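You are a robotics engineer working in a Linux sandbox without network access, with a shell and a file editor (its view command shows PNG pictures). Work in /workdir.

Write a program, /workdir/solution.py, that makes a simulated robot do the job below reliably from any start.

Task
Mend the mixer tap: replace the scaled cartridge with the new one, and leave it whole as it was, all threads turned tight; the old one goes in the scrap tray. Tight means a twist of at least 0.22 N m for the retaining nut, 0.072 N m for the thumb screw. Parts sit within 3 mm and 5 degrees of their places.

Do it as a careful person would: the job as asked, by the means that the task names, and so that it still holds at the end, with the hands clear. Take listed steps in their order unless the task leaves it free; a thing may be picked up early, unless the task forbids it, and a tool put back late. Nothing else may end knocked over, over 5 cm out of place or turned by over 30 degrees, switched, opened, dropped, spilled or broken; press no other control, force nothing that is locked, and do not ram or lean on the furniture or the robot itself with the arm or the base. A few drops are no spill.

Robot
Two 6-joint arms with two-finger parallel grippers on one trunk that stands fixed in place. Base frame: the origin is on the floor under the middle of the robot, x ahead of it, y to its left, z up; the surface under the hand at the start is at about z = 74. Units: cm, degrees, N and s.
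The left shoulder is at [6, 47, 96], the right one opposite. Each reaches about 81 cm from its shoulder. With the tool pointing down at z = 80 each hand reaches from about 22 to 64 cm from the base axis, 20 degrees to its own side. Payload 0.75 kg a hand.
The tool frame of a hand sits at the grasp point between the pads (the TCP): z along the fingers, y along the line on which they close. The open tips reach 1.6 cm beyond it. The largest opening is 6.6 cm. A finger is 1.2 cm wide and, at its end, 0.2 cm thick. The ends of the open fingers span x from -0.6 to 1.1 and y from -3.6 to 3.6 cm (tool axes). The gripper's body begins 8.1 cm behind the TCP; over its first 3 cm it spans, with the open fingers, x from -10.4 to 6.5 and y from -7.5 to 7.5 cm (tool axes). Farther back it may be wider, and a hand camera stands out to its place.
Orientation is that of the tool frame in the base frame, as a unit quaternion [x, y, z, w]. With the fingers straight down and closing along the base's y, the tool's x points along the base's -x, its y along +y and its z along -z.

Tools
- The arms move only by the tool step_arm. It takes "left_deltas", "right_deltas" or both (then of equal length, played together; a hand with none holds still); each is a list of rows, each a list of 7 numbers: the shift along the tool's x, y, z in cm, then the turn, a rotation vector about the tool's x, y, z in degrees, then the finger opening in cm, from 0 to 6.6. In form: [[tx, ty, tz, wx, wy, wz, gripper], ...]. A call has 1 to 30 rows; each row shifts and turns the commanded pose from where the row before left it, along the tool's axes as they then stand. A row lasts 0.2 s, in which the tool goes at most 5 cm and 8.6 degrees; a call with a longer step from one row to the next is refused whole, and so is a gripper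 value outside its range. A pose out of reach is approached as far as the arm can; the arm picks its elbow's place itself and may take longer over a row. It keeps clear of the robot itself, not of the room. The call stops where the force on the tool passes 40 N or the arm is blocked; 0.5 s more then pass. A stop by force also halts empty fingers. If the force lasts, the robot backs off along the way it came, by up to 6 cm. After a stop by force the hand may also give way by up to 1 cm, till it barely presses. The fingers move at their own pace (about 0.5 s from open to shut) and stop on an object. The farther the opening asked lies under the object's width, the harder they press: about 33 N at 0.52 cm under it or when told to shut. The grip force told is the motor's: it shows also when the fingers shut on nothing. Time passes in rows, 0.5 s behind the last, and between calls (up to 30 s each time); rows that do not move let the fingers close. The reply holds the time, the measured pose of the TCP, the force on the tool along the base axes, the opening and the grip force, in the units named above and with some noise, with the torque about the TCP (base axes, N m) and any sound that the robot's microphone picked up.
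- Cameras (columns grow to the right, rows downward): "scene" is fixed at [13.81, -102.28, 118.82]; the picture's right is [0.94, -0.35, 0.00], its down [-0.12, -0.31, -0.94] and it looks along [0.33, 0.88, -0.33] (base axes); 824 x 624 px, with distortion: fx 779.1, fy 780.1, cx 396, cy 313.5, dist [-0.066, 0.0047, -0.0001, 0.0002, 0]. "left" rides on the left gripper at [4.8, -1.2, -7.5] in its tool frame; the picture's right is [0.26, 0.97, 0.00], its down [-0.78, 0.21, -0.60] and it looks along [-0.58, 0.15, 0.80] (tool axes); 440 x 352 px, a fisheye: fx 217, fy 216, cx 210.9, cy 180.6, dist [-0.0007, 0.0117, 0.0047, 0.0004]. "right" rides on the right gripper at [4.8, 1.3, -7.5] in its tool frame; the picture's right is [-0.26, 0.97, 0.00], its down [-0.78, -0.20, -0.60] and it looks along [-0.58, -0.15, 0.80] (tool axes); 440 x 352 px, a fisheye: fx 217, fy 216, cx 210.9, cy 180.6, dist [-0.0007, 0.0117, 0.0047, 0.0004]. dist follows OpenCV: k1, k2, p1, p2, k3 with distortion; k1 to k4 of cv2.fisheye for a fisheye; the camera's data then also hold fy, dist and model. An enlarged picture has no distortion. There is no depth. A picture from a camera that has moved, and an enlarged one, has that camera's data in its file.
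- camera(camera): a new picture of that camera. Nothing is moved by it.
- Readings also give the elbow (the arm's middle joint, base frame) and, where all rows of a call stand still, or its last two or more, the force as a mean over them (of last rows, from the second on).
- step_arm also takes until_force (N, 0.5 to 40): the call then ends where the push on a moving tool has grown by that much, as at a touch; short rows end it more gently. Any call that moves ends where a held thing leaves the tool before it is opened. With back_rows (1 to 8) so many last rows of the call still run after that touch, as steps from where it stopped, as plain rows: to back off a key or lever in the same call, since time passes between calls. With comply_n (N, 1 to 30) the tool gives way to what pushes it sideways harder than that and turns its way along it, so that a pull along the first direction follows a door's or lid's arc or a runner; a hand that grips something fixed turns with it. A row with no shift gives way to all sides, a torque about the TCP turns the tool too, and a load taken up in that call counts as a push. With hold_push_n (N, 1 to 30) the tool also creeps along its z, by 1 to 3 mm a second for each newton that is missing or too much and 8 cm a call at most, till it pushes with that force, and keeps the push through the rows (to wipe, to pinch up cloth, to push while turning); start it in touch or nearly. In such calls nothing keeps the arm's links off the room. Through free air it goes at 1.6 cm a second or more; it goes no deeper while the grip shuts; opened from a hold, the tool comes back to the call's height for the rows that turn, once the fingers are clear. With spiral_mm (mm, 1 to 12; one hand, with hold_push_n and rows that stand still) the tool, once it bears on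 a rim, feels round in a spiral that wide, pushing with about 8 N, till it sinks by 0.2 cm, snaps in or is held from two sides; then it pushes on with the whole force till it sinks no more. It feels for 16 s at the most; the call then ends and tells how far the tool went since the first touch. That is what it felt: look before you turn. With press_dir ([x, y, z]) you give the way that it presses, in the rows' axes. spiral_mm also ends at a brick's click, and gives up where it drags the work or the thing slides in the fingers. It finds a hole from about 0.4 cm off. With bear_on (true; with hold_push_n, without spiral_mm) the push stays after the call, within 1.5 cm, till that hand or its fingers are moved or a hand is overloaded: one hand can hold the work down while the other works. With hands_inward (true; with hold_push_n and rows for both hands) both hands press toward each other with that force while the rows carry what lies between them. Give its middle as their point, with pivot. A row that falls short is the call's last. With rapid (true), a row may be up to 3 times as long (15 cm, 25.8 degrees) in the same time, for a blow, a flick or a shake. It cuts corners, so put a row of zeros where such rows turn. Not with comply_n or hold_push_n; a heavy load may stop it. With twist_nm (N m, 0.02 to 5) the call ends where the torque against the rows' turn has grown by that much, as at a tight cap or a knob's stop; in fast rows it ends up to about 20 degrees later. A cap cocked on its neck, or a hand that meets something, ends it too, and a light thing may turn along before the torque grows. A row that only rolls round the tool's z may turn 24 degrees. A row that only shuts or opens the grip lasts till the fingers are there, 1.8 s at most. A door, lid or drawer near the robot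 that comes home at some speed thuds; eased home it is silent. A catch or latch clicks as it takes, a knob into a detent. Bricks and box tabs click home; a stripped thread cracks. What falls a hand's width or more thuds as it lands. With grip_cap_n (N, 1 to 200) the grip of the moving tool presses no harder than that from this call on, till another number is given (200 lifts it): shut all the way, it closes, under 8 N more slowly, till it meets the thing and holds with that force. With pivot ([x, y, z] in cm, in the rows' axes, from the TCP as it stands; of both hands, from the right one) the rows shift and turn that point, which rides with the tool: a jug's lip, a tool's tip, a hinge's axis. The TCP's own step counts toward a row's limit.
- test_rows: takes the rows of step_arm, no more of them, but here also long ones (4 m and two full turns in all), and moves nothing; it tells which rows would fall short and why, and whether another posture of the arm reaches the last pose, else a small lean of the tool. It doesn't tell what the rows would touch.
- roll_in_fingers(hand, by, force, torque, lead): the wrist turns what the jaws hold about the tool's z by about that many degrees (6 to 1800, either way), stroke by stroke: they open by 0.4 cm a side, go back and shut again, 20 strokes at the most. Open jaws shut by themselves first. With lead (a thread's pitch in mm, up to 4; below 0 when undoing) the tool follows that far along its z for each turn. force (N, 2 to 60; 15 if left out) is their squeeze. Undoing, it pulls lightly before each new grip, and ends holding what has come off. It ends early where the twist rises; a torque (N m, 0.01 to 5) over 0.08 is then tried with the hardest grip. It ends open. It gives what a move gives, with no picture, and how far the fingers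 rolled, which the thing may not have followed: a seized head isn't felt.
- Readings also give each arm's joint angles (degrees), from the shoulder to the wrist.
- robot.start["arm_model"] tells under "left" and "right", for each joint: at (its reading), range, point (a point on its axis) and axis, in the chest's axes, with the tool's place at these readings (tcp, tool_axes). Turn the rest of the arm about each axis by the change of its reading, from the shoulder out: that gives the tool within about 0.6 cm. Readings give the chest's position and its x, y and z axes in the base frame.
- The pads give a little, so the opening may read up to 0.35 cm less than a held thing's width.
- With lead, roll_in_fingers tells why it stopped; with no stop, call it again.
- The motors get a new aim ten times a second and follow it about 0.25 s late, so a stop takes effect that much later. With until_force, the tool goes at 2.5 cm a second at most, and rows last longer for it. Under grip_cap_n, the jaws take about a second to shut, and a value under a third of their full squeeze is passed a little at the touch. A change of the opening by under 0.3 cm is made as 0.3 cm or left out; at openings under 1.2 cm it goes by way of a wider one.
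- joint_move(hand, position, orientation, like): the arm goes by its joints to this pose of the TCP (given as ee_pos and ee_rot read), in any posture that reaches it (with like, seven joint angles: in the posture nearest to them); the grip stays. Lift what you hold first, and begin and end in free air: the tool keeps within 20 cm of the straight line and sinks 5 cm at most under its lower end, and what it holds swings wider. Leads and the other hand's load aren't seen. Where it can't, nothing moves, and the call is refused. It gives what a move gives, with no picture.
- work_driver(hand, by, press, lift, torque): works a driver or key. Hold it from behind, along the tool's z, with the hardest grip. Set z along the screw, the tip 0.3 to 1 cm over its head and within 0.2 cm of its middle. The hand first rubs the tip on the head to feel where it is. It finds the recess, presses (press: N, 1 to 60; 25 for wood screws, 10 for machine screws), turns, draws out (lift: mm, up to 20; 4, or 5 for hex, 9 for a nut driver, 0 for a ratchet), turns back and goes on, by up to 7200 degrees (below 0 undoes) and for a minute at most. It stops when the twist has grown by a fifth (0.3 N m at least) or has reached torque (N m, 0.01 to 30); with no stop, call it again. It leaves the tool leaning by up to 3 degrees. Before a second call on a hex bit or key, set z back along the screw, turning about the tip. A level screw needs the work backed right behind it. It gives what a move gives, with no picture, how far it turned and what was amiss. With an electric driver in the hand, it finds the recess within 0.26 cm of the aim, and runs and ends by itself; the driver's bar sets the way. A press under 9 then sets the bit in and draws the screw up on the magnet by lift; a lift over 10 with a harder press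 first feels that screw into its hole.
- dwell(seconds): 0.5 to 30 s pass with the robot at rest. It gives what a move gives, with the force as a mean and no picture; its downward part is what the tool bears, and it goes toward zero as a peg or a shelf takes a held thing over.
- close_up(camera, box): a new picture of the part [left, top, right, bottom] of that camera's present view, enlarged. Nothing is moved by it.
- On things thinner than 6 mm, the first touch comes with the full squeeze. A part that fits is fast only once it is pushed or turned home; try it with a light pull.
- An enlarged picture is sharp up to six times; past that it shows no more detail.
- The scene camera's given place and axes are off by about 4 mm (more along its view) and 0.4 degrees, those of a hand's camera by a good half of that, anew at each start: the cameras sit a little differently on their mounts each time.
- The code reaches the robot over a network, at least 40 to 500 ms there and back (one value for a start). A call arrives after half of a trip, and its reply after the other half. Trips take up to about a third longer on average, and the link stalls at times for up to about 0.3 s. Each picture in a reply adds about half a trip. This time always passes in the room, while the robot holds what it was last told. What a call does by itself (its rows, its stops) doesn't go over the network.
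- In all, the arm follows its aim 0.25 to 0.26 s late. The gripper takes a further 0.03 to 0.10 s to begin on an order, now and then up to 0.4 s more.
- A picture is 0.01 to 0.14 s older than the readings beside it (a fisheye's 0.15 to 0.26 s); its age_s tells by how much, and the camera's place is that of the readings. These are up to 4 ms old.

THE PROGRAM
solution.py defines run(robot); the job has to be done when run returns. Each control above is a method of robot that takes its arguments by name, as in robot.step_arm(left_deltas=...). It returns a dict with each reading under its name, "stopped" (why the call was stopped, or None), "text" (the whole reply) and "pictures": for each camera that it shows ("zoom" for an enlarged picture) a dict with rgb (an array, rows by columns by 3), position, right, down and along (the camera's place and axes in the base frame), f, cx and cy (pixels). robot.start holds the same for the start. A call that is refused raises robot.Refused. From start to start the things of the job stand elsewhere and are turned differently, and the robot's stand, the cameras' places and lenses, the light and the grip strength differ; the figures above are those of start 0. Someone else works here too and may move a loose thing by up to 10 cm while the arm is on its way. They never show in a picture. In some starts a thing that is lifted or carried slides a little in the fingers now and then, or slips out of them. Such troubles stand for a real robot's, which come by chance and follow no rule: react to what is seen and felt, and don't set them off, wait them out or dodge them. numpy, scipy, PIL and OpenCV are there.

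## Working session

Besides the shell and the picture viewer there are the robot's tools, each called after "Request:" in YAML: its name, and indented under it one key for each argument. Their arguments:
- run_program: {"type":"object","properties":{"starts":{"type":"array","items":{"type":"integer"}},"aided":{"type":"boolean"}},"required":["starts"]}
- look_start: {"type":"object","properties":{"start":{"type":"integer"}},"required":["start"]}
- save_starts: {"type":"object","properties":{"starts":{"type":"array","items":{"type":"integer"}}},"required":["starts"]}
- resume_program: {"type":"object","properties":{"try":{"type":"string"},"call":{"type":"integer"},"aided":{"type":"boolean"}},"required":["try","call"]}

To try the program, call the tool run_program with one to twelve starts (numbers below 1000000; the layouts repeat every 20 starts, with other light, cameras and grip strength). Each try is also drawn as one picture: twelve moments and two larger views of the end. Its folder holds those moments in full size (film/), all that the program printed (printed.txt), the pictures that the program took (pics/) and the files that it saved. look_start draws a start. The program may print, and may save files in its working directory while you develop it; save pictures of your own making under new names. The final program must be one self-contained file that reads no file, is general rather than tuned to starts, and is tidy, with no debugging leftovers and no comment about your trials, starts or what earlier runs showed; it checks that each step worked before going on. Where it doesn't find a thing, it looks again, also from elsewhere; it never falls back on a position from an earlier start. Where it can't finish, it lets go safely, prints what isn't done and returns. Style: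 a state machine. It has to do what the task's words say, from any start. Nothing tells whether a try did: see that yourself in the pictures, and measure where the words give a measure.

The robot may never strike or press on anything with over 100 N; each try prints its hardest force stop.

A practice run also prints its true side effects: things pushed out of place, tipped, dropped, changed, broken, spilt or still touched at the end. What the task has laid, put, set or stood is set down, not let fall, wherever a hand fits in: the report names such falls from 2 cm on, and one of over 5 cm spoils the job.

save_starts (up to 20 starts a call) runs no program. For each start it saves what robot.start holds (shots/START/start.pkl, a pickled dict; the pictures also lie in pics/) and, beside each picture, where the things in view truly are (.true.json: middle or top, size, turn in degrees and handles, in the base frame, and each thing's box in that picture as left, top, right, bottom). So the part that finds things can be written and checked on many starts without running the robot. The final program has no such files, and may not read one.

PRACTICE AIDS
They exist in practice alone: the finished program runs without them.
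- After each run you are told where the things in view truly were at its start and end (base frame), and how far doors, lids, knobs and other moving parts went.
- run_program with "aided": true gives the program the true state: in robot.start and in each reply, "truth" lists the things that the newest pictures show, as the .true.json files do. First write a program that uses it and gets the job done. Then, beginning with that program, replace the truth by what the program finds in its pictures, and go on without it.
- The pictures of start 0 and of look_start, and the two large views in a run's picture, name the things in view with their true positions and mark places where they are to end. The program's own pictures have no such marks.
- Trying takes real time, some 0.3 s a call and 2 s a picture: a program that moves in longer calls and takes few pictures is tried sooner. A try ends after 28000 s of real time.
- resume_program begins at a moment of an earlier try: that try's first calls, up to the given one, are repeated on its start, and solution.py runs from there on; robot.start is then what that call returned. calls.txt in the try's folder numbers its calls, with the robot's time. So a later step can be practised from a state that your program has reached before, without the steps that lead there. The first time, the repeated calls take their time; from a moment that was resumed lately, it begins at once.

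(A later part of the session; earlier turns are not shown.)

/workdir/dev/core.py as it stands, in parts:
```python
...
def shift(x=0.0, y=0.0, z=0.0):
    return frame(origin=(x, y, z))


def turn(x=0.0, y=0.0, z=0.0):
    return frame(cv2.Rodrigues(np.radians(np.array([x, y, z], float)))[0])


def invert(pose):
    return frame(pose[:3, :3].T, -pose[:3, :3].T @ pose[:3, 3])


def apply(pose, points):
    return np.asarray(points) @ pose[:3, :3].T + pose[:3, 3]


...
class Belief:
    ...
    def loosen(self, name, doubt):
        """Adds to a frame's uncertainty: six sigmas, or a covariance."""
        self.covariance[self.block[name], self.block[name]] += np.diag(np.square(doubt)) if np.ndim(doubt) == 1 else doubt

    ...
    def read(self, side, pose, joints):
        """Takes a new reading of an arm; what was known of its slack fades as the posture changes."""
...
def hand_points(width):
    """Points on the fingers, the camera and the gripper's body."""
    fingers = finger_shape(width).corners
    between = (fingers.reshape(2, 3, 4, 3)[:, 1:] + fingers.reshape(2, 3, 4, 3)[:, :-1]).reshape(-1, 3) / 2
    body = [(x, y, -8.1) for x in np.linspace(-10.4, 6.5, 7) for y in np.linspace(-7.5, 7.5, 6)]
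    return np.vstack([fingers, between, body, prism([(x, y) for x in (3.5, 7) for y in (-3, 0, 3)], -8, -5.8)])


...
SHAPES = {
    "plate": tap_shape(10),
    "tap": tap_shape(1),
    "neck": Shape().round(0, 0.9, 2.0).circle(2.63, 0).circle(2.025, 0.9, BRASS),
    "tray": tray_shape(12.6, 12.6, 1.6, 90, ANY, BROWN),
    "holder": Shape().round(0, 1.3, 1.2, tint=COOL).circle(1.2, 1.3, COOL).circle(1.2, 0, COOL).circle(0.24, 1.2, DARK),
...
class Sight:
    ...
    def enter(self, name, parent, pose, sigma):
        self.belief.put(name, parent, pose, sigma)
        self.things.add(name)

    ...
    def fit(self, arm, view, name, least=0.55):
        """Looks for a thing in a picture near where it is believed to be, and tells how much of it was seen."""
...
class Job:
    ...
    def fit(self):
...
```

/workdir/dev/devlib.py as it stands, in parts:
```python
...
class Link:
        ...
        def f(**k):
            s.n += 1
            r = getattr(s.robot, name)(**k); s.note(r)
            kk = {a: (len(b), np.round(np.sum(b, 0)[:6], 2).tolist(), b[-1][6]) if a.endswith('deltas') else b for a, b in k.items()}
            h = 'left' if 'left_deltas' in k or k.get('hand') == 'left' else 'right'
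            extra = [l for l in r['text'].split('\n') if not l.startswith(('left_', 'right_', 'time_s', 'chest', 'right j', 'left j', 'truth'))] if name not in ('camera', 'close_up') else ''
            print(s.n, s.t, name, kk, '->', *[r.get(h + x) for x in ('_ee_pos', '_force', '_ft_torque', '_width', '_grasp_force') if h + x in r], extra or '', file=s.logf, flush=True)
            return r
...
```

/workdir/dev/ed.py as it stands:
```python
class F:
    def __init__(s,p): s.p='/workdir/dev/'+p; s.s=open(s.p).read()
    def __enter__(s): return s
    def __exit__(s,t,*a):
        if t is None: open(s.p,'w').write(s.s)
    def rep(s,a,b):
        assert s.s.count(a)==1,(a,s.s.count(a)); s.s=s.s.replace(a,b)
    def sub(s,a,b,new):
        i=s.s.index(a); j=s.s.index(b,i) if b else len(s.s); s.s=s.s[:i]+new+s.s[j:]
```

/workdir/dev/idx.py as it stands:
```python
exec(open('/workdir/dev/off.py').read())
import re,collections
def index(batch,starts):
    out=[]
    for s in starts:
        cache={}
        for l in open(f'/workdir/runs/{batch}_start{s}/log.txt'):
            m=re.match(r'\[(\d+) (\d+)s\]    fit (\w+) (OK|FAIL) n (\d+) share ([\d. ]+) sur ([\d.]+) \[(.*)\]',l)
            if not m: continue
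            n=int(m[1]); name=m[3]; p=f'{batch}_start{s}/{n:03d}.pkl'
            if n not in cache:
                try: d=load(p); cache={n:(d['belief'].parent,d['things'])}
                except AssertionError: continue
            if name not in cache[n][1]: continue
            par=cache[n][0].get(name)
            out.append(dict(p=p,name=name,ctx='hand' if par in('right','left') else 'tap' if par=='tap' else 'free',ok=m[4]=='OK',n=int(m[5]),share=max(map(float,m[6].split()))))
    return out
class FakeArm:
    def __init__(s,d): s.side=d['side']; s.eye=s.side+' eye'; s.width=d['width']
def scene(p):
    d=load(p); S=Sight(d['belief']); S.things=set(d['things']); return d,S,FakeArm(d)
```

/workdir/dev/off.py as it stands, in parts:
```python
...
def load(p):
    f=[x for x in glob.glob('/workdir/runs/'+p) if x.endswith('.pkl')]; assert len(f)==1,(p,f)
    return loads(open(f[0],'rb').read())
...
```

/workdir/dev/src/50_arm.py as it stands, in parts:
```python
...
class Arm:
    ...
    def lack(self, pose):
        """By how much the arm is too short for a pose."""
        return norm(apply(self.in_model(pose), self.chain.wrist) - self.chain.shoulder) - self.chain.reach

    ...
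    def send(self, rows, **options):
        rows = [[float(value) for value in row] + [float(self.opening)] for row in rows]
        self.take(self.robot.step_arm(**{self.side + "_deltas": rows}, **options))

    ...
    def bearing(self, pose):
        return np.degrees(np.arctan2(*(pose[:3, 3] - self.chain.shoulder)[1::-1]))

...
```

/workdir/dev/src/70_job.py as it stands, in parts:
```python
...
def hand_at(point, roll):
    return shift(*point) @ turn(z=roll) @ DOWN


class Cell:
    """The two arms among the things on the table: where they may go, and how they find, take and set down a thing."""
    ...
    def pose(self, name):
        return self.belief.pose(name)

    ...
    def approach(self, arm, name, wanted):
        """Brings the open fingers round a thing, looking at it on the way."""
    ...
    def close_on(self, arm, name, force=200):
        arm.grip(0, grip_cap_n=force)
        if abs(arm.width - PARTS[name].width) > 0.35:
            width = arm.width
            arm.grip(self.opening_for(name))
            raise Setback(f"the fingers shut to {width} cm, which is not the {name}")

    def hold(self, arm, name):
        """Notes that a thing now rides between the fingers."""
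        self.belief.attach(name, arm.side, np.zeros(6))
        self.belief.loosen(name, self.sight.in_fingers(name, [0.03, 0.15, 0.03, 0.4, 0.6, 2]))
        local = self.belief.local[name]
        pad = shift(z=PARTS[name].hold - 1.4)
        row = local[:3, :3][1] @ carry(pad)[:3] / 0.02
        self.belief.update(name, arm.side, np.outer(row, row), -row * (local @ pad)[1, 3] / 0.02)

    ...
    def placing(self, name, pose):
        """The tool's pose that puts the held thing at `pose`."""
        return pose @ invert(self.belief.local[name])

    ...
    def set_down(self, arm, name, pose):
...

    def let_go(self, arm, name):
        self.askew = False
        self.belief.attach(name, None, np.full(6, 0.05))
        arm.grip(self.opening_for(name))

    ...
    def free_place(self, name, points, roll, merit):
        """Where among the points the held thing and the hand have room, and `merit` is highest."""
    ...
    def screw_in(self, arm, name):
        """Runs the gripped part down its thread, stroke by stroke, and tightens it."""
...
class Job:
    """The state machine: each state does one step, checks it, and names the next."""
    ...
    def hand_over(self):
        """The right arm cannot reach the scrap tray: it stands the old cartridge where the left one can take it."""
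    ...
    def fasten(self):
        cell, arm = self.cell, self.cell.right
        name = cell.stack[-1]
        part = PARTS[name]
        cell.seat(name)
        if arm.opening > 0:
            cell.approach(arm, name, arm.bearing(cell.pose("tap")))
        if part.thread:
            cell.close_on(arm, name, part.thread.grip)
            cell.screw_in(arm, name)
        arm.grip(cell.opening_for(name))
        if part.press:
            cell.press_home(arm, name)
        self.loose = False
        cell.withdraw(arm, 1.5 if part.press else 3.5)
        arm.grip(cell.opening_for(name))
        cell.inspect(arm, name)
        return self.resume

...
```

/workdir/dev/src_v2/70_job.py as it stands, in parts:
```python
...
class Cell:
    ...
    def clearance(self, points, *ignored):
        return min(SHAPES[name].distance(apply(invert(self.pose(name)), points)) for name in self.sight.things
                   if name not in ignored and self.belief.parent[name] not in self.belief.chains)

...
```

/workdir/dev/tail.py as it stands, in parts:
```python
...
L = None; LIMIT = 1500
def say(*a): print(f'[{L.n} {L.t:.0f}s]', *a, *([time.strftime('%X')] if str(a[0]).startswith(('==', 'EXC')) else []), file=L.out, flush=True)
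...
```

```bash
cd /workdir/dev; python3 - <<'E'
from ed import F
with F('src/70_job.py') as f:
    f.rep('''    def let_go(self, arm, name):
        self.askew = False
''','''    def let_go(self, arm, name):
''')
    f.rep('''between the fingers."""
''','''between the fingers."""
        self.askew = False
''')
    f.rep('''        if arm.opening > 0:
            cell.approach(arm, name, arm.bearing(cell.pose("tap")))
        if part.thread:
            cell.close_on(arm, name, part.thread.grip)
            cell.screw_in(arm, name)
''','''        if arm.opening > 0:
            cell.approach(arm, name, arm.bearing(cell.pose("tap")))
            cell.close_on(arm, name, part.thread.grip if part.thread else 8)
        if part.thread:
            cell.screw_in(arm, name)
''')
E
python3 build.py tail.py; awk '/^class Job/{f=1} f' src/70_job.py | sed -n '60,150p'; cat > /tmp/h.py <<'E'
exec(open('/workdir/dev/idx.py').read())
import json
for s in range(20):
    st=pickle.load(open(f'/workdir/shots/{s}/start.pkl','rb'))
    class R: start=st
    J=Job(R); c=J.cell; S=c.sight; T={t['name']:t for f in glob.glob(f'/workdir/shots/{s}/pics/*.true.json') for t in json.load(open(f))['things']}
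    P=lambda n,y=None: shift(*T[n]['centre'][:2],74)@turn(z=T[n]['yaw'])
    S.enter('tap',None,P('screw cover'),np.ones(6)); S.enter('neck','tap',shift(z=12.4),np.ones(6)); S.enter('scrap',None,P('scrap tray'),np.ones(6))
    if 'brown parts tray' in T: S.enter('tray',None,P('brown parts tray'),np.ones(6))
    S.enter('old','right',invert(hand_at((0,0,6.7),90)),np.ones(6))
    def sd(arm,name,pose):
        hand=apply(c.placing(name,pose),hand_points(2.55))
        print(s,pose[:2,3],'room %.1f %.1f'%(S.clearance(hand),S.clearance(apply(pose,SHAPES['old'].corners))),'left lack %.1f'%c.left.lack(hand_at(pose[:3,3]+(0,0,6.7),0)),flush=True)
    c.set_down=sd; J.hand_over()
E
time OMP_NUM_THREADS=1 python3 /tmp/h.py
```

```text
    def survey(self):
        cell, arm = self.cell, self.cell.right
        cell.belief.put("tray", None, shift(40, -42, TABLE_Z) @ turn(z=-90), np.ones(6))
        cell.belief.put("scrap", None, shift(38, 20, TABLE_Z), np.ones(6))
        cell.belief.put("tap", None, shift(40, -10, TABLE_Z), np.ones(6))
        cell.sight.search(arm, arm.lens, "tray", cell.pose("tray"), 22)
        cell.park(cell.left)
        cell.find_tap(arm.lens)
        return self.calibrate

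    def calibrate(self):
        self.cell.calibrate()
        self.calibrated = True
        return self.survey_trays

    def survey_trays(self):
        cell = self.cell
        if "scrap" not in cell.sight.things:
            cell.hunt(cell.left, "scrap", cell.last_place("scrap", 0), 22, cell.HIGH)
            cell.park(cell.left)
        if not {"tray", "holder"} <= cell.sight.things:
            cell.find_tray(cell.last_place("tray", 0))
        return self.resume

    def take_off(self):
        cell, arm = self.cell, self.cell.right
        name, part = cell.stack[-1], PARTS[cell.stack[-1]]
        cell.approach(arm, name, arm.bearing(cell.pose("tap")) - arm.SWING + 8 if part.thread else heading(cell.pose("tap")) + 90)
        cell.close_on(arm, name)
        if part.thread:
            cell.unscrew(arm, name)
        elif not cell.pull(arm, name, 15):
            raise Setback(f"the {name} does not come off")
        cell.stack.pop()
        cell.lift(arm, name, part.depth + 0.7)
        return self.hand_over if name == "old" else self.put_aside

    def put_aside(self):
        cell, arm = self.cell, self.cell.right
        name = cell.held(arm)
        if name == "screw":
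            cell.mount(arm, name, "holder", HOLDER, -90, 0.0)
            cell.let_go(arm, name)
            cell.aside.add(name)
            cell.withdraw(arm, 3)
            cell.confirm(arm, name)
        else:
            cell.put_in(arm, name, "tray")
            cell.aside.add(name)
        return self.resume

    def hand_over(self):
        """The right arm cannot reach the scrap tray: it stands the old cartridge where the left one can take it."""
        cell = self.cell
        arm, roll = cell.right, cell.left.bearing(shift(35, 0))
        points = [np.array([x, y, TABLE_Z]) for x in np.arange(cell.NEAREST, 52) for y in range(-12, 12)
                  if arm.lack(hand_at((x, y, 84), 0)) < -1]
        pose = cell.free_place("old", points, roll, lambda point: -3 * max(-1, cell.left.lack(hand_at(point + (0, 0, 10), 0))))
        cell.set_down(arm, "old", pose)
        return self.take_over

    def take_over(self):
        cell, arm = self.cell, self.cell.left
        cell.park(cell.right)
        place = cell.pose("old")
        cell.view_from(arm, place[:3, 3] + (0, 0, 6), 90, arm.bearing(place))
        cell.sight.look(arm, "tap", "left")
        cell.pick_up(arm, "old", arm.bearing(place))
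        return self.scrap

    def scrap(self):
        cell, arm = self.cell, self.cell.left
        cell.put_in(arm, "old", "scrap")
        self.scrapped = True
        cell.park(arm)
        return self.fetch

    def fetch(self):
        cell, arm = self.cell, self.cell.right
        name = MENDED[len(cell.stack)]
        cell.pick_up(arm, name, heading(cell.pose(name)) + 90 if PARTS[name].rolls else -90)
        return self.fit

    def fit(self):
        cell, arm = self.cell, self.cell.right
        name, tap = cell.held(arm), cell.pose("tap")
        part = PARTS[name]
        roll = arm.bearing(tap) if part.thread else heading(tap) + 90
        arm.heard = ""
        cell.mount(arm, name, "tap", part.seat, roll, part.thread.length if part.thread else 0.15 * bool(part.press))
        cell.belief.attach(name, "tap", np.zeros(6))
0 [27.5  1. ] room 3.7 5.0 left lack -9.3
1 [28.5 -4. ] room 3.1 3.1 left lack -4.4
2 [27.5 -7. ] room 2.0 2.3 left lack -2.0
3 [27.5 -1. ] room 4.3 5.7 left lack -7.5
4 [27.5  1. ] room 4.1 5.5 left lack -9.3
5 [27.5  1. ] room 4.0 4.8 left lack -9.3
6 [27.5  4. ] room 3.7 5.3 left lack -12.0
7 [27.5 -2. ] room 3.7 5.6 left lack -6.6
8 [27.5  6. ] room 3.7 3.5 left lack -13.8
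9 [27.5  2. ] room 4.1 5.0 left lack -10.2
10 [27.5  7. ] room 2.1 2.9 left lack -14.6
11 [27.5 -7. ] room 4.3 4.0 left lack -2.0
12 [27.5  0. ] room 3.7 5.5 left lack -8.4
13 [27.5 -8. ] room 2.5 2.4 left lack -1.1
14 [27.5 -8. ] room 1.5 1.7 left lack -1.0
15 [27.5 -3. ] room 3.8 3.7 left lack -5.7
16 [27.5  2. ] room 3.7 5.1 left lack -10.2
17 [27.5 -2. ] room 3.8 3.6 left lack -6.6
18 [27.5 -3. ] room 4.1 3.9 left lack -5.6
19 [27.5  2. ] room 3.6 5.3 left lack -10.2
real	0m43.939s
user	0m43.404s
sys	0m0.472s
```

```bash
cd /workdir/dev; python3 - <<'E'
from ed import F
with F('src/70_job.py') as f:
    f.sub('''        pose = cell.free_place("old", points, roll''','''        return self.take_over''','''
        def merit(point):
            return 0.3 * min(point[0], 33) - 3 * max(-1, cell.left.lack(hand_at(point + (0, 0, 10), 0)))
        cell.set_down(arm, "old", cell.free_place("old", points, roll, merit))
''')
E
cp tail.py exp1.py; cat >> exp1.py <<'E'
_t0 = Cell.tighten
def _t1(s, arm, name):
    r = _t0(s, arm, name)
    if r and name == 'screw' and int(L.start['right_ee_pos'][0] * 100) % 4 == 0:
        say('strip test')
        for k in range(14): arm.send([[0, 0, 0, 0, 0, 4.0], np.zeros(6), np.zeros(6)])
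    return r
Cell.tighten = _t1
E
cd ..; python3 dev/build.py dev/exp1.py; (cd dev; python3 chk.py)
```

```text
long lines [362, 368, 392]
```

Request:
run_program:
  starts: [2,9,20,23,24,25,30,32,33,34,35,36]
  aided: true

```text
start 2: the program ran to its end; ended at 532 s after 213 calls; force stops 0; side effects: none; picture: runs/020_start2/film.png
truly, at the start (base frame, cm): mixer body middle [37.7, 0.2, 80.7], turned -95.0 degrees; new cartridge middle [48.0, -47.1, 77.7], turned -105.0 degrees; mixer lever middle [36.3, 0.3, 90.7], turned -95.0 degrees; dome shroud middle [39.6, 0.0, 87.8], turned -95.0 degrees; screw cover middle [39.6, 0.0, 92.2], turned -95.0 degrees; scrap top [39.2, 26.3, 74.4], turned -111.0 degrees; scrap tray middle [39.2, 26.3, 75.5], turned -111.0 degrees
truly, at the end (base frame, cm): mixer body middle [37.7, 0.2, 80.7], turned -95.0 degrees; new cartridge middle [48.0, -47.1, 77.7], turned -105.0 degrees; mixer lever middle [36.2, 0.1, 90.6], turned -92.0 degrees; dome shroud middle [39.6, 0.0, 87.8], turned -95.0 degrees; thumb screw middle [39.6, 0.0, 91.8], turned -117.0 degrees; screw cover middle [39.5, -30.4, 75.1], turned -179.0 degrees; scrap top [39.2, 26.3, 74.4], turned -111.0 degrees; scrap tray middle [39.2, 26.3, 75.5], turned -111.0 degrees; brown parts tray middle [42.3, -37.4, 74.8], turned -105.0 degrees
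take_off: the fingers shut to 0.0 cm, which is not the screw
take_off: the fingers shut to 0.0 cm, which is not the screw
take_off: the right arm was stopped: stopped in row 5 (right hand): the held thing left the tool; the commanded pose is now the measured one
take_off: the right arm was stopped: stopped in row 14 (right hand): the held thing left the tool; the commanded pose is now the measured one
take_off: the right arm was stopped: stopped in row 14 (right hand): the held thing left the tool; the commanded pose is now the measured one
Not done: the old cartridge is not in the scrap tray; not fitted: new, nut, dome, lever, screw, cover
end 213 ['old', 'nut', 'dome', 'lever', 'screw']

start 9: the simulator could not run this start; take another

start 20: the simulator could not run this start; take another

start 23: the simulator could not run this start; take another

start 24: the simulator could not run this start; take another

start 25: the program ran to its end; ended at 1646 s after 671 calls; force stops 0; side effects: none; picture: runs/020_start25/film.png
truly, at the start (base frame, cm): mixer body middle [42.7, -7.4, 80.7], turned -175.0 degrees; new cartridge middle [44.7, -59.0, 77.7], turned -100.0 degrees; mixer lever middle [42.5, -6.0, 90.7], turned -175.0 degrees; dome shroud middle [42.9, -9.4, 87.8], turned -175.0 degrees; screw cover middle [42.9, -9.4, 92.2], turned -175.0 degrees; scrap top [36.2, 16.2, 74.4], turned -87.0 degrees; scrap tray middle [36.2, 16.2, 75.5], turned -87.0 degrees; tap leaflet middle [66.3, -18.2, 87.3], turned -94.0 degrees; brown parts tray middle [38.3, -49.7, 74.8], turned -100.0 degrees
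truly, at the end (base frame, cm): mixer body middle [43.3, -8.2, 80.7], turned 180.0 degrees; mixer lever middle [43.3, -6.8, 90.7], turned 179.0 degrees; dome shroud middle [43.3, -10.1, 87.8], turned 178.0 degrees; thumb screw middle [43.3, -10.1, 91.5], turned 120.0 degrees; screw cover middle [36.7, -43.5, 75.1], turned 179.0 degrees; scaled cartridge middle [36.4, 14.8, 77.7], turned -137.0 degrees; scrap top [36.3, 16.2, 74.4], turned -87.0 degrees; tap leaflet middle [66.3, -18.2, 87.3], turned -94.0 degrees; scrap tray middle [36.3, 16.2, 75.5], turned -87.0 degrees
fetch: the lever is not where it was
dev time limit
end 671 ['new', 'nut', 'dome', 'lever', 'screw']

start 30: the simulator could not run this start; take another

start 32: the simulator could not run this start; take another

start 33: the simulator could not run this start; take another

start 34: the simulator could not run this start; take another

start 35: the simulator could not run this start; take another

start 36: the simulator could not run this start; take another
```

```bash
cd /workdir; ls -d runs/020*; for d in runs/020*; do echo $d $(ls $d | wc -l); tail -1 $d/log.txt | cut -c1-150; done; free -g
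```

```text
runs/020_start2
runs/020_start20
runs/020_start23
runs/020_start24
runs/020_start25
runs/020_start30
runs/020_start32
runs/020_start33
runs/020_start34
runs/020_start35
runs/020_start36
runs/020_start9
runs/020_start2 88
[213 532s] == END 11:43:02
runs/020_start20 73
[112 222s] approach right lever -56.03
runs/020_start23 78
[124 235s] == STATE put_aside ['old', 'nut', 'dome'] 11:36:29
runs/020_start24 56
[90 183s]   roll -324.29 -> p[ 37.8  -13.3   93.77] F[-0.5 -0.6  1. ] Tz 0.04 q6 -161.8 w 1.43 33.5  
runs/020_start25 266
[671 1642s] == END 12:08:20
runs/020_start30 77
[136 248s]   creep 0.5 15 -> True p[37.61 -5.18 91.47] F[ 8.3 10.4 -0.8] Tz 0.01 q6 79.3 w 4.01 29.9  
runs/020_start32 67
[110 222s]   creep -1.1 5 2.53 -> True p[ 43.57 -35.06  77.36] F[-6.1 -3.1  2.6] Tz 0.0 q6 109.1 w 1.41 33.1  
runs/020_start33 75
[129 223s]    truth lever [37.1, 1.4, 90.5] [88.8, 92.3] yaw -161.0 tilt 3 | belief [37.6  -0.81 89.23] yaw -160 tilt 0.1
runs/020_start34 57
[82 171s] == STATE recover ['old', 'nut', 'dome', 'lever', 'screw'] 10:48:03
runs/020_start35 58
[87 188s]   roll -323.88 -> p[ 34.87 -18.17  93.93] F[-0.7  0.4 -0.1] Tz 0.04 q6 -162.0 w 1.41 32.7  
runs/020_start36 63
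[99 215s]    fit holder OK n 66 share 0.94 sur 1.8 [ 0.22 -0.17  0.03 -0.07  0.05 -0.05]
runs/020_start9 71
[114 218s] approach right lever -72.05
               total        used        free      shared  buff/cache   available
Mem:               3           0           3           0           0           3
Swap:              0           0           0
```

```bash
cd /workdir; grep "== STATE" runs/020_start25/log.txt | sed 's/\[.[a-z].*\] //' | cut -c1-60 | tr '\n' ';'; echo; cat > /tmp/a.py <<'E'
exec(open('/workdir/dev/idx.py').read())
d,S,a=scene('020_start25/008.pkl'); S.belief.loosen('tap',[1,1,.3,0,0,3]); S.fit(a,d['view'],'tap'); v=d['view']
print(len(v.blurred), sum(x.nbytes for t in v.blurred.values() for x in t)/1e6,'MB per view')
E
python3 /tmp/a.py; ls runs/020_start25/*.pkl | wc -l; awk '/approach right screw/{f=1} f{print}' runs/020_start2/log.txt | cut -c1-170 | head -90
```

```text
[0 0s] == STATE survey 10:40:36;[3 10s] == STATE calibrate 10:41:01;[16 44s] == STATE survey_trays 10:41:54;[22 59s] == STATE resume 10:42:54;[22 59s] == STATE take_off 10:42:54;[36 86s] == STATE put_aside 10:43:36;[51 112s] == STATE resume 10:44:27;[51 112s] == STATE take_off 10:44:28;[103 206s] == STATE put_aside 10:46:42;[125 282s] == STATE resume 11:36:36;[125 282s] == STATE take_off 11:36:36;[138 314s] == STATE put_aside 11:37:21;[152 351s] == STATE resume 11:38:21;[152 351s] == STATE take_off 11:38:21;[169 393s] == STATE put_aside 11:39:19;[183 432s] == STATE resume 11:40:22;[183 432s] == STATE take_off 11:40:22;[213 520s] == STATE put_aside 11:42:27;[228 566s] == STATE resume 11:43:39;[228 566s] == STATE take_off 11:43:39;[241 601s] == STATE hand_over [] 11:44:20;[253 634s] == STATE take_over [] 11:45:08;[272 693s] == STATE scrap [] 11:46:23;[288 738s] == STATE fetch []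 11:47:15;[298 768s] == STATE fit [] 11:47:52;[330 839s] == STATE fasten 11:49:25;[334 846s] == STATE resume 11:49:35;[334 846s] == STATE fetch 11:49:35;[344 871s] == STATE fit 11:50:05;[370 933s] == STATE fasten 11:51:32;[438 1097s] == STATE resume 11:55:13;[438 1097s] == STATE fetch 11:55:13;[450 1127s] == STATE fit 11:55:51;[484 1202s] == STATE fasten 11:57:50;[497 1231s] == STATE resume 11:58:30;[497 1231s] == STATE fetch 11:58:30;[499 1239s] == STATE recover 11:58:39;[506 1256s] == STATE resume 11:58:54;[506 1256s] == STATE retrieve 11:58:54;[510 1264s] == STATE resume 11:59:13;[510 1264s] == STATE fetch 11:59:14;[520 1296s] == STATE fit 11:59:44;[549 1360s] == STATE fasten 12:01:20;[553 1367s] == STATE resume 12:01:31;[553 1367s] == STATE fetch 12:01:31;[572 1410s] == STATE fit 12:02:18;[594 1461s] == STATE fasten 12:03:32;
3 20.9088 MB per view
105
[52 109s] approach right screw -100.7
[54 116s]    fit tap OK n 141 share 0.99 sur 1.4 [-0.03  0.02  0.19 -0.04  0.08 -0.01]
[54 116s]    fit screw OK n 53 share 0.87 sur 0.7 [ 0.    0.01  0.04  0.04 -0.04  0.  ]
[54 116s]    fit lever OK n 88 share 0.80 sur 1.3 [-0.01  0.    0.1   0.13  0.04  0.02]
[55 116s]    fit screw OK n 53 share 0.87 sur 1.2 [-0.02  0.02  0.07  0.04 -0.12  0.  ]
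[55 116s]    truth screw [39.6, 0.0, 91.5] [90.5, 92.4] yaw -95.0 tilt 0 | belief [40.76 -0.33 91.51] yaw -96 tilt 0.1
[64 128s]   settle 1.6 0.07 -> [ 0.02 -0.05  0.44 -0.07  0.57  0.02]
[65 129s]   close_on right screw -> p[40.74 -0.36 92.93] F[5.  7.4 1.2] Tz -0.01 q6 152.5 w 1.43 29.3  
[65 129s] unscrew right screw
[66 133s]   roll -314.45 -> p[40.72 -0.37 93.01] F[-7.4 -8.8 -1.2] Tz -0.03 q6 -161.3 w 1.43 28.9  
[68 139s]   roll 323.35 -> p[40.96 -0.58 93.28] F[-1.8 -2.  -1.4] Tz 0.0 q6 161.1 w 3.02 0.1  
[71 142s]   settle 1.6 0.07 3 -> [ 0.15  0.11 -1.78 -0.68  2.21  0.07]
[73 145s] !! SETBACK the fingers shut to 0.0 cm, which is not the screw | truth {'mixer body': ([37.7, 0.2, 80.7], -95.0, 0), 'new cartridge': ([48.0, -47.1, 77.7], -105.
[73 145s] == STATE recover ['old', 'nut', 'dome', 'lever', 'screw'] 10:46:41
[75 147s]   creep 0.6 10 -> True p[40.95 -0.36 95.33] F[1.  0.4 0.8] Tz -0.03 q6 161.5 w 4.56 0.0  
[77 151s] == STATE resume ['old', 'nut', 'dome', 'lever', 'screw'] 10:46:48
[77 151s] == STATE take_off ['old', 'nut', 'dome', 'lever', 'screw'] 10:46:48
[77 151s] approach right screw -100.67
[79 153s]    fit tap OK n 152 share 0.99 sur 1.1 [-0.02  0.01  0.14 -0.    0.11 -0.  ]
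[79 153s]    fit screw OK n 53 share 0.81 sur 0.5 [ 0.01 -0.01  0.01 -0.02 -0.01 -0.  ]
[79 153s]    fit lever OK n 99 share 0.67 sur 1.6 [ 0.01 -0.03 -0.01  0.24  0.09 -0.01]
[80 153s]    fit screw OK n 53 share 0.85 sur 0.8 [-0.    0.02  0.01 -0.07 -0.08  0.  ]
[80 153s]    truth screw [39.6, 0.0, 91.5] [90.6, 92.5] yaw -141.0 tilt 0 | belief [40.74 -0.31 91.57] yaw -96 tilt 0.0
[89 166s]   settle 1.6 0.07 -> [-0.08 -0.08  0.31 -0.25  0.41 -0.2 ]
[90 168s]   close_on right screw -> p[40.7  -0.4  93.25] F[-7.5 -9.9  0. ] Tz 0.0 q6 152.2 w 1.43 29.3  
[90 168s] unscrew right screw
[91 171s]   roll -314.15 -> p[40.67 -0.37 93.29] F[ -9.  -12.2   0.1] Tz -0.03 q6 -161.5 w 1.43 29.0  
[93 176s]   roll 323.75 -> p[40.81 -0.51 92.98] F[-6.2 -9.  -2.8] Tz -0.01 q6 161.2 w 3.02 0.0  
[96 182s]   settle 1.6 0.07 3 -> [-0.   -0.1  -0.17  0.    0.6   0.34]
[97 186s]   close_on right screw 200 -> p[40.75 -0.3  93.62] F[-7.1 -7.4 -0.1] Tz -0.02 q6 161.7 w 1.43 29.5  
[98 193s]   roll -323.7 -> p[40.78 -0.32 93.66] F[-7.  -9.2  0.4] Tz -0.03 q6 -161.9 w 1.43 29.0  
[100 228s]   roll 324.04 -> p[40.84 -0.33 93.43] F[-2.4 -4.  -0.1] Tz 0.01 q6 161.5 w 3.02 0.0  
[103 234s]   settle 1.6 0.07 3 -> [-0.1   0.01 -0.    0.23  0.47  0.39]
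[104 236s]   close_on right screw 200 -> p[40.7  -0.43 93.48] F[ 0.1 -0.1  0.6] Tz -0.03 q6 161.9 w 1.43 29.0  
[105 240s]   roll -323.88 -> p[40.67 -0.4  93.56] F[-6.3 -7.7 -0.3] Tz -0.02 q6 -161.4 w 1.43 28.6  
[107 246s]   roll 323.57 -> p[40.73 -0.42 93.88] F[-5.5 -8.8 -1.2] Tz -0.03 q6 161.2 w 3.02 0.2  
[110 252s]   settle 1.6 0.07 3 -> [ 0.06  0.15 -0.4  -0.46  1.25  0.05]
[111 254s]   close_on right screw 200 -> p[40.76 -0.28 93.99] F[-0.9 -1.3  0. ] Tz -0.02 q6 161.3 w 1.4 29.8  
[112 259s]   roll -323.31 -> p[40.8  -0.32 94.02] F[6.7 8.1 0.8] Tz -0.15 q6 -160.8 w 1.43 28.6  
[114 265s]   roll 323.75 -> p[40.79 -0.23 94.46] F[4.1 6.9 0.6] Tz 0.02 q6 161.4 w 3.02 0.0  
[117 271s]   settle 1.6 0.07 3 -> [ 0.12  0.05 -0.58 -0.16  1.45  0.47]
[119 275s] !! SETBACK the fingers shut to 0.0 cm, which is not the screw | truth {'mixer body': ([37.7, 0.2, 80.7], -95.0, 0), 'new cartridge': ([48.0, -47.1, 77.7], -105
[119 275s] == STATE recover ['old', 'nut', 'dome', 'lever', 'screw'] 11:37:35
[121 280s]   creep 0.6 10 -> True p[40.87 -0.26 94.85] F[ 0.2  1.3 -1.1] Tz -0.05 q6 161.9 w 4.59 0.0  
[123 285s] == STATE resume ['old', 'nut', 'dome', 'lever', 'screw'] 11:37:45
[123 285s] == STATE take_off ['old', 'nut', 'dome', 'lever', 'screw'] 11:37:45
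[123 285s] approach right screw -100.65
[125 288s]    fit tap OK n 153 share 0.99 sur 1.5 [-0.    0.06  0.14  0.07  0.07  0.05]
[125 288s]    fit screw OK n 53 share 0.85 sur 1.4 [ 0.01  0.03  0.05 -0.   -0.02  0.  ]
[125 288s]    fit lever OK n 107 share 0.62 sur 3.4 [-0.05 -0.02 -0.06  0.27 -0.45 -0.09]
[126 288s]    fit screw OK n 53 share 0.83 sur 1.6 [ 0.   -0.    0.09  0.16 -0.08 -0.  ]
[126 288s]    truth screw [39.6, 0.0, 91.8] [90.8, 92.7] yaw 56.0 tilt 0 | belief [40.75 -0.3  91.78] yaw -96 tilt 0.1
[129 299s]   settle 1.6 0.07 -> [ 0.03  0.02  0.11 -0.36  0.61 -0.16]
[130 300s]   close_on right screw -> p[40.73 -0.28 93.58] F[11.  13.1  0. ] Tz -0.01 q6 152.2 w 1.43 28.7  
[130 300s] unscrew right screw
[131 305s]   roll -314.18 -> p[40.8  -0.32 94.36] F[-2.6 -3.6 -2.7] Tz -0.01 q6 -161.7 w 1.43 29.1  
[133 312s]   roll 323.81 -> p[40.87 -0.24 94.4 ] F[4.9 7.4 1.1] Tz 0.02 q6 161.4 w 3.02 0.0  
[136 318s]   settle 1.6 0.07 3 -> [ 0.16  0.02 -0.37 -0.06  1.11  0.6 ]
[137 320s]   close_on right screw 200 -> p[40.81 -0.17 93.82] F[ 7.6 10.3  0.7] Tz -0.07 q6 162.0 w 1.43 28.4  
[138 323s]   ** right p[40.9  -0.17 95.12] F[3.2 5.4 0.8] Tz 0.02 q6 64.3 w 0.0 20.9 stopped in row 5 (right hand): the held thing left the tool; the commanded pose is no
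[138 323s]   roll -324.0 -> p[40.9  -0.17 95.12] F[3.2 5.4 0.8] Tz 0.02 q6 64.3 w 0.0 20.9 stopped in row 5 (right hand): the held thing left the tool; the commanded pose
[138 323s] !! SETBACK the right arm was stopped: stopped in row 5 (right hand): the held thing left the tool; the commanded pose is now the measured one | truth {'mixer b
[138 323s] == STATE recover ['old', 'nut', 'dome', 'lever', 'screw'] 11:38:36
[142 331s]   creep 0.6 10 -> True p[40.94 -0.13 95.9 ] F[0.5 1.5 0. ] Tz 0.0 q6 64.2 w 1.6 0.0  
[144 336s] == STATE resume ['old', 'nut', 'dome', 'lever', 'screw'] 11:38:51
[144 336s] == STATE take_off ['old', 'nut', 'dome', 'lever', 'screw'] 11:38:51
[144 336s] approach right screw -100.64
[146 342s]    fit tap OK n 146 share 0.99 sur 1.1 [-0.02  0.01  0.13 -0.01  0.1   0.06]
[146 342s]    fit screw OK n 53 share 0.75 sur 2.2 [ 0.03 -0.01  0.09 -0.01  0.13 -0.  ]
[146 342s]    fit lever OK n 95 share 0.77 sur 1.4 [-0.02 -0.01  0.08  0.15 -0.06  0.04]
[147 342s]    fit screw OK n 53 share 0.87 sur 2.8 [ 0.01  0.02  0.14 -0.13 -0.02 -0.  ]
[147 342s]    truth screw [39.6, 0.0, 91.8] [90.8, 92.7] yaw -42.0 tilt 0 | belief [40.73 -0.28 91.58] yaw -96 tilt 0.0
[156 364s]   settle 1.6 0.07 -> [-0.   -0.14  0.57 -0.22 -0.03 -0.49]
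[157 366s]   close_on right screw -> p[40.7  -0.27 92.88] F[-5.3 -6.7  2.3] Tz 0.01 q6 152.0 w 1.4 29.5  
[157 366s] unscrew right screw
[158 371s]   ** right p[41.97 -1.14 92.96] F[-6.  -6.9 -2.2] Tz -0.01 q6 -158.4 w 0.0 22.2 stopped in row 14 (right hand): the held thing left the tool; the commanded pos
[158 371s]   roll -313.99 -> p[41.97 -1.14 92.96] F[-6.  -6.9 -2.2] Tz -0.01 q6 -158.4 w 0.0 22.2 stopped in row 14 (right hand): the held thing left the tool; the comman
[158 371s] !! SETBACK the right arm was stopped: stopped in row 14 (right hand): the held thing left the tool; the commanded pose is now the measured one | truth {'mixer 
[158 371s] == STATE recover ['old', 'nut', 'dome', 'lever', 'screw'] 11:39:37
[160 376s]   creep 0.6 10 -> True p[42.21 -1.25 93.8 ] F[-3.8 -4.  -2.6] Tz 0.01 q6 -158.6 w 1.6 0.0  
[162 381s] == STATE resume ['old', 'nut', 'dome', 'lever', 'screw'] 11:39:48
[162 381s] == STATE take_off ['old', 'nut', 'dome', 'lever', 'screw'] 11:39:48
[162 381s] approach right screw -100.63
[165 396s]    fit tap OK n 150 share 0.99 sur 1.2 [0.01 0.03 0.12 0.02 0.05 0.  ]
[165 396s]    fit screw OK n 53 share 0.89 sur 2.3 [ 0.04 -0.01  0.09 -0.01  0.07 -0.  ]
[165 396s]    fit lever OK n 100 share 0.73 sur 1.4 [-0.   -0.01  0.07  0.18 -0.01 -0.05]
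[166 396s]    fit screw OK n 53 share 0.85 sur 2.1 [ 0.01  0.    0.11 -0.01 -0.03 -0.  ]
[166 396s]    truth screw [39.6, 0.0, 91.8] [90.8, 92.7] yaw -134.0 tilt 0 | belief [40.7  -0.26 91.59] yaw -96 tilt 0.1
[168 406s]   settle 1.6 0.07 -> [-0.01 -0.   -0.03 -0.21  0.38  0.15]
[169 408s]   close_on right screw -> p[40.68 -0.29 93.49] F[-0.3  0.1 -2. ] Tz -0.05 q6 152.3 w 1.4 28.8  
```

```bash
cd /workdir; sed -n '55,73p;112,119p' runs/020_start2/calls_log.txt | cut -c1-260; python3 - <<'E'
exec(open('/workdir/dev/idx.py').read())
for p in ('020_start2/055.pkl','020_start2/079.pkl'):
    d=load(p); b=d['belief']; print(b.readings['right'][1], b.offsets['right joints'], b.chains['right'].limits.T, b.chains['right'].reach, b.chains['right'].points, b.chains['right'].home,b.chains['right'].wrist)
E
```

```text
55 115.5 close_up {'camera': 'right', 'box': [165, 88, 254, 176]} -> 
56 119.2 step_arm {'right_deltas': (8, [-0.55, 0.19, 4.4, 2.69, -3.65, 0.62], 3.05)} -> [39.63, -0.58, 93.7] [2.2, 2.4, 2.5] [-0.17, 0.12, -0.03] 3.02 0.1 
57 120.4 step_arm {'right_deltas': (2, [0.18, 0.09, -0.19, -0.28, 0.54, -0.01], 3.05)} -> [39.83, -0.51, 93.58] [-0.1, 1.1, 1.3] [-0.22, 0.03, 0.01] 3.02 0.0 
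58 121.5 step_arm {'right_deltas': (2, [-0.02, -0.33, -1.02, -0.28, 0.52, -0.27], 3.05)} -> [39.7, -0.68, 93.27] [10.9, 13.5, 1.6] [-0.16, 0.13, 0.0] 3.02 0.0 
59 122.6 step_arm {'right_deltas': (2, [0.28, -0.01, -0.63, -0.51, 0.98, -0.16], 3.05)} -> [39.78, -0.49, 94.43] [-2.2, -3.1, -4.0] [0.15, -0.06, -0.01] 3.02 0.1 
60 123.7 step_arm {'right_deltas': (2, [-0.21, -0.13, 2.06, 1.13, -2.14, -0.0], 3.05)} -> [39.62, -0.57, 93.31] [0.1, -1.0, 0.8] [-0.01, 0.05, 0.01] 3.02 0.0 
61 124.8 step_arm {'right_deltas': (2, [0.18, 0.13, -1.6, -0.93, 1.77, 0.02], 3.05)} -> [39.72, -0.39, 93.75] [7.4, 10.5, 2.1] [-0.09, 0.06, 0.05] 3.02 0.1 
62 125.9 step_arm {'right_deltas': (2, [-0.27, 0.03, 0.17, 0.31, -0.58, 0.17], 3.05)} -> [39.58, -0.59, 93.71] [-2.0, -4.1, -2.6] [0.17, -0.14, 0.01] 3.02 0.1 
63 127.0 step_arm {'right_deltas': (2, [0.13, 0.2, 1.02, 0.24, -0.46, 0.09], 3.05)} -> [39.7, -0.4, 93.79] [-8.1, -10.6, -1.7] [0.12, -0.08, -0.01] 3.02 0.0 
64 128.2 step_arm {'right_deltas': (2, [-0.22, -0.02, -0.19, 0.12, -0.22, 0.1], 3.05)} -> [39.66, -0.48, 93.2] [3.7, 5.3, 1.3] [0.12, -0.1, 0.0] 3.02 0.1 
65 129.3 step_arm {'right_deltas': (1, [0.0, 0.0, 0.0, 0.0, 0.0, 0.0], 0.0), 'grip_cap_n': 200} -> [39.69, -0.52, 93.21] [5.0, 7.4, 1.2] [-0.08, 0.0, -0.01] 1.43 29.3 
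66 133.0 step_arm {'right_deltas': (14, [0.0, 0.0, 0.0, 0.0, 0.0, -314.45], 0.0)} -> [39.67, -0.53, 93.28] [-7.4, -8.8, -1.2] [0.23, -0.12, -0.03] 1.43 28.9 
67 134.9 step_arm {'right_deltas': (1, [0.0, 0.0, 0.0, 0.0, 0.0, 0.0], 3.05)} -> [39.68, -0.53, 93.28] [-3.4, -3.7, -1.6] [0.07, -0.06, 0.01] 3.02 0.1 
68 138.6 step_arm {'right_deltas': (14, [0.0, 0.0, 0.0, 0.0, 0.0, 323.35], 3.05)} -> [39.9, -0.74, 93.54] [-1.8, -2.0, -1.4] [0.01, -0.03, 0.0] 3.02 0.1 
69 140.0 step_arm {'right_deltas': (2, [0.32, -0.42, -0.94, -0.42, 1.19, -0.51], 3.05)} -> [39.62, -0.31, 94.0] [4.3, 7.5, 1.3] [-0.13, 0.13, 0.02] 3.02 0.0 
70 141.1 step_arm {'right_deltas': (2, [-0.37, 0.27, 1.06, 0.51, -1.48, 0.39], 3.05)} -> [39.52, -0.45, 93.21] [8.9, 13.6, 5.7] [-0.12, 0.06, 0.0] 3.05 0.1 
71 142.3 step_arm {'right_deltas': (2, [0.13, 0.2, -1.74, -0.65, 1.92, 0.14], 3.05)} -> [39.8, -0.47, 95.44] [-1.7, -1.1, -0.5] [-0.02, 0.04, 0.0] 3.02 0.1 
72 143.4 step_arm {'right_deltas': (1, [0.0, 0.0, 0.0, 0.0, 0.0, 0.0], 0.0), 'grip_cap_n': 200} -> [39.79, -0.52, 94.41] [7.6, 11.1, 1.8] [-0.14, 0.16, 0.02] 0.0 21.3 
73 144.9 step_arm {'right_deltas': (1, [0.0, 0.0, 0.0, 0.0, 0.0, 0.0], 3.05)} -> [40.45, -0.86, 94.25] [9.7, 11.0, 5.8] [-0.15, 0.08, 0.0] 2.97 0.1 
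112 258.6 step_arm {'right_deltas': (14, [0.0, 0.0, 0.0, 0.0, 0.0, -323.31], 0.0)} -> [39.76, -0.51, 94.28] [6.7, 8.1, 0.8] [-0.14, 0.09, -0.15] 1.43 28.6 
113 260.6 step_arm {'right_deltas': (1, [0.0, 0.0, 0.0, 0.0, 0.0, 0.0], 3.05)} -> [39.73, -0.49, 94.61] [3.6, 2.4, 0.8] [-0.15, 0.13, -0.03] 3.02 0.1 
114 264.9 step_arm {'right_deltas': (14, [0.0, 0.0, 0.0, 0.0, 0.0, 323.75], 3.05)} -> [39.75, -0.43, 94.71] [4.1, 6.9, 0.6] [-0.16, 0.06, 0.02] 3.02 0.0 
115 266.9 step_arm {'right_deltas': (2, [-0.14, -0.02, 1.78, 1.16, -1.95, 0.03], 3.05)} -> [39.57, -0.41, 93.66] [1.5, 2.2, 2.0] [-0.19, 0.05, 0.01] 3.02 0.1 
116 268.9 step_arm {'right_deltas': (2, [-0.15, 0.11, -1.21, -0.3, 0.88, 0.16], 3.05)} -> [39.49, -0.58, 93.29] [8.9, 12.5, 0.8] [-0.14, 0.14, 0.07] 3.02 0.0 
117 270.8 step_arm {'right_deltas': (2, [0.23, 0.19, -0.84, -0.45, 1.32, 0.09], 3.05)} -> [39.76, -0.45, 94.46] [-2.9, -2.5, -2.7] [0.14, -0.08, 0.06] 3.02 0.0 
118 272.7 step_arm {'right_deltas': (1, [0.0, 0.0, 0.0, 0.0, 0.0, 0.0], 0.0), 'grip_cap_n': 200} -> [39.77, -0.36, 94.5] [7.3, 11.1, 4.1] [-0.18, 0.13, 0.01] 0.0 20.9 
119 275.1 step_arm {'right_deltas': (1, [0.0, 0.0, 0.0, 0.0, 0.0, 0.0], 3.05)} -> [39.81, -0.45, 94.23] [4.9, 8.5, 2.3] [-0.19, 0.06, -0.02] 3.0 0.1 
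[ 53.73  54.21  17.73   1.55 104.73 152.4 ] [-0.24  0.18  0.53 -1.84 -2.11  1.46] [[-175. -104.    2. -175. -105. -175.]
 [ 175.   70.  178.  175.  126.  175.]] 60.28592059399048 [[  6.   -46.99  91.18]
 [  6.   -46.99  95.98]
 [ 12.83 -35.   123.28]
 [ 22.44 -18.15 128.16]
 [ 27.24  -9.73 130.6 ]
 [ 27.16  -9.87 120.13]] [ 60.31  15.59  60.28   0.03 105.04  59.97] [ -0.01  -0.   -19.97]
[ 53.32  51.18  21.43   1.8  102.5  152.1 ] [-0.23  0.21  0.49 -1.84 -2.11  1.46] [[-175. -104.    2. -175. -105. -175.]
 [ 175.   70.  178.  175.  126.  175.]] 60.28592059399048 [[  6.   -46.99  91.18]
 [  6.   -46.99  95.98]
 [ 12.83 -35.   123.28]
 [ 22.44 -18.15 128.16]
 [ 27.24  -9.73 130.6 ]
 [ 27.16  -9.87 120.13]] [ 60.31  15.59  60.28   0.03 105.04  59.97] [ -0.01  -0.   -19.97]
```

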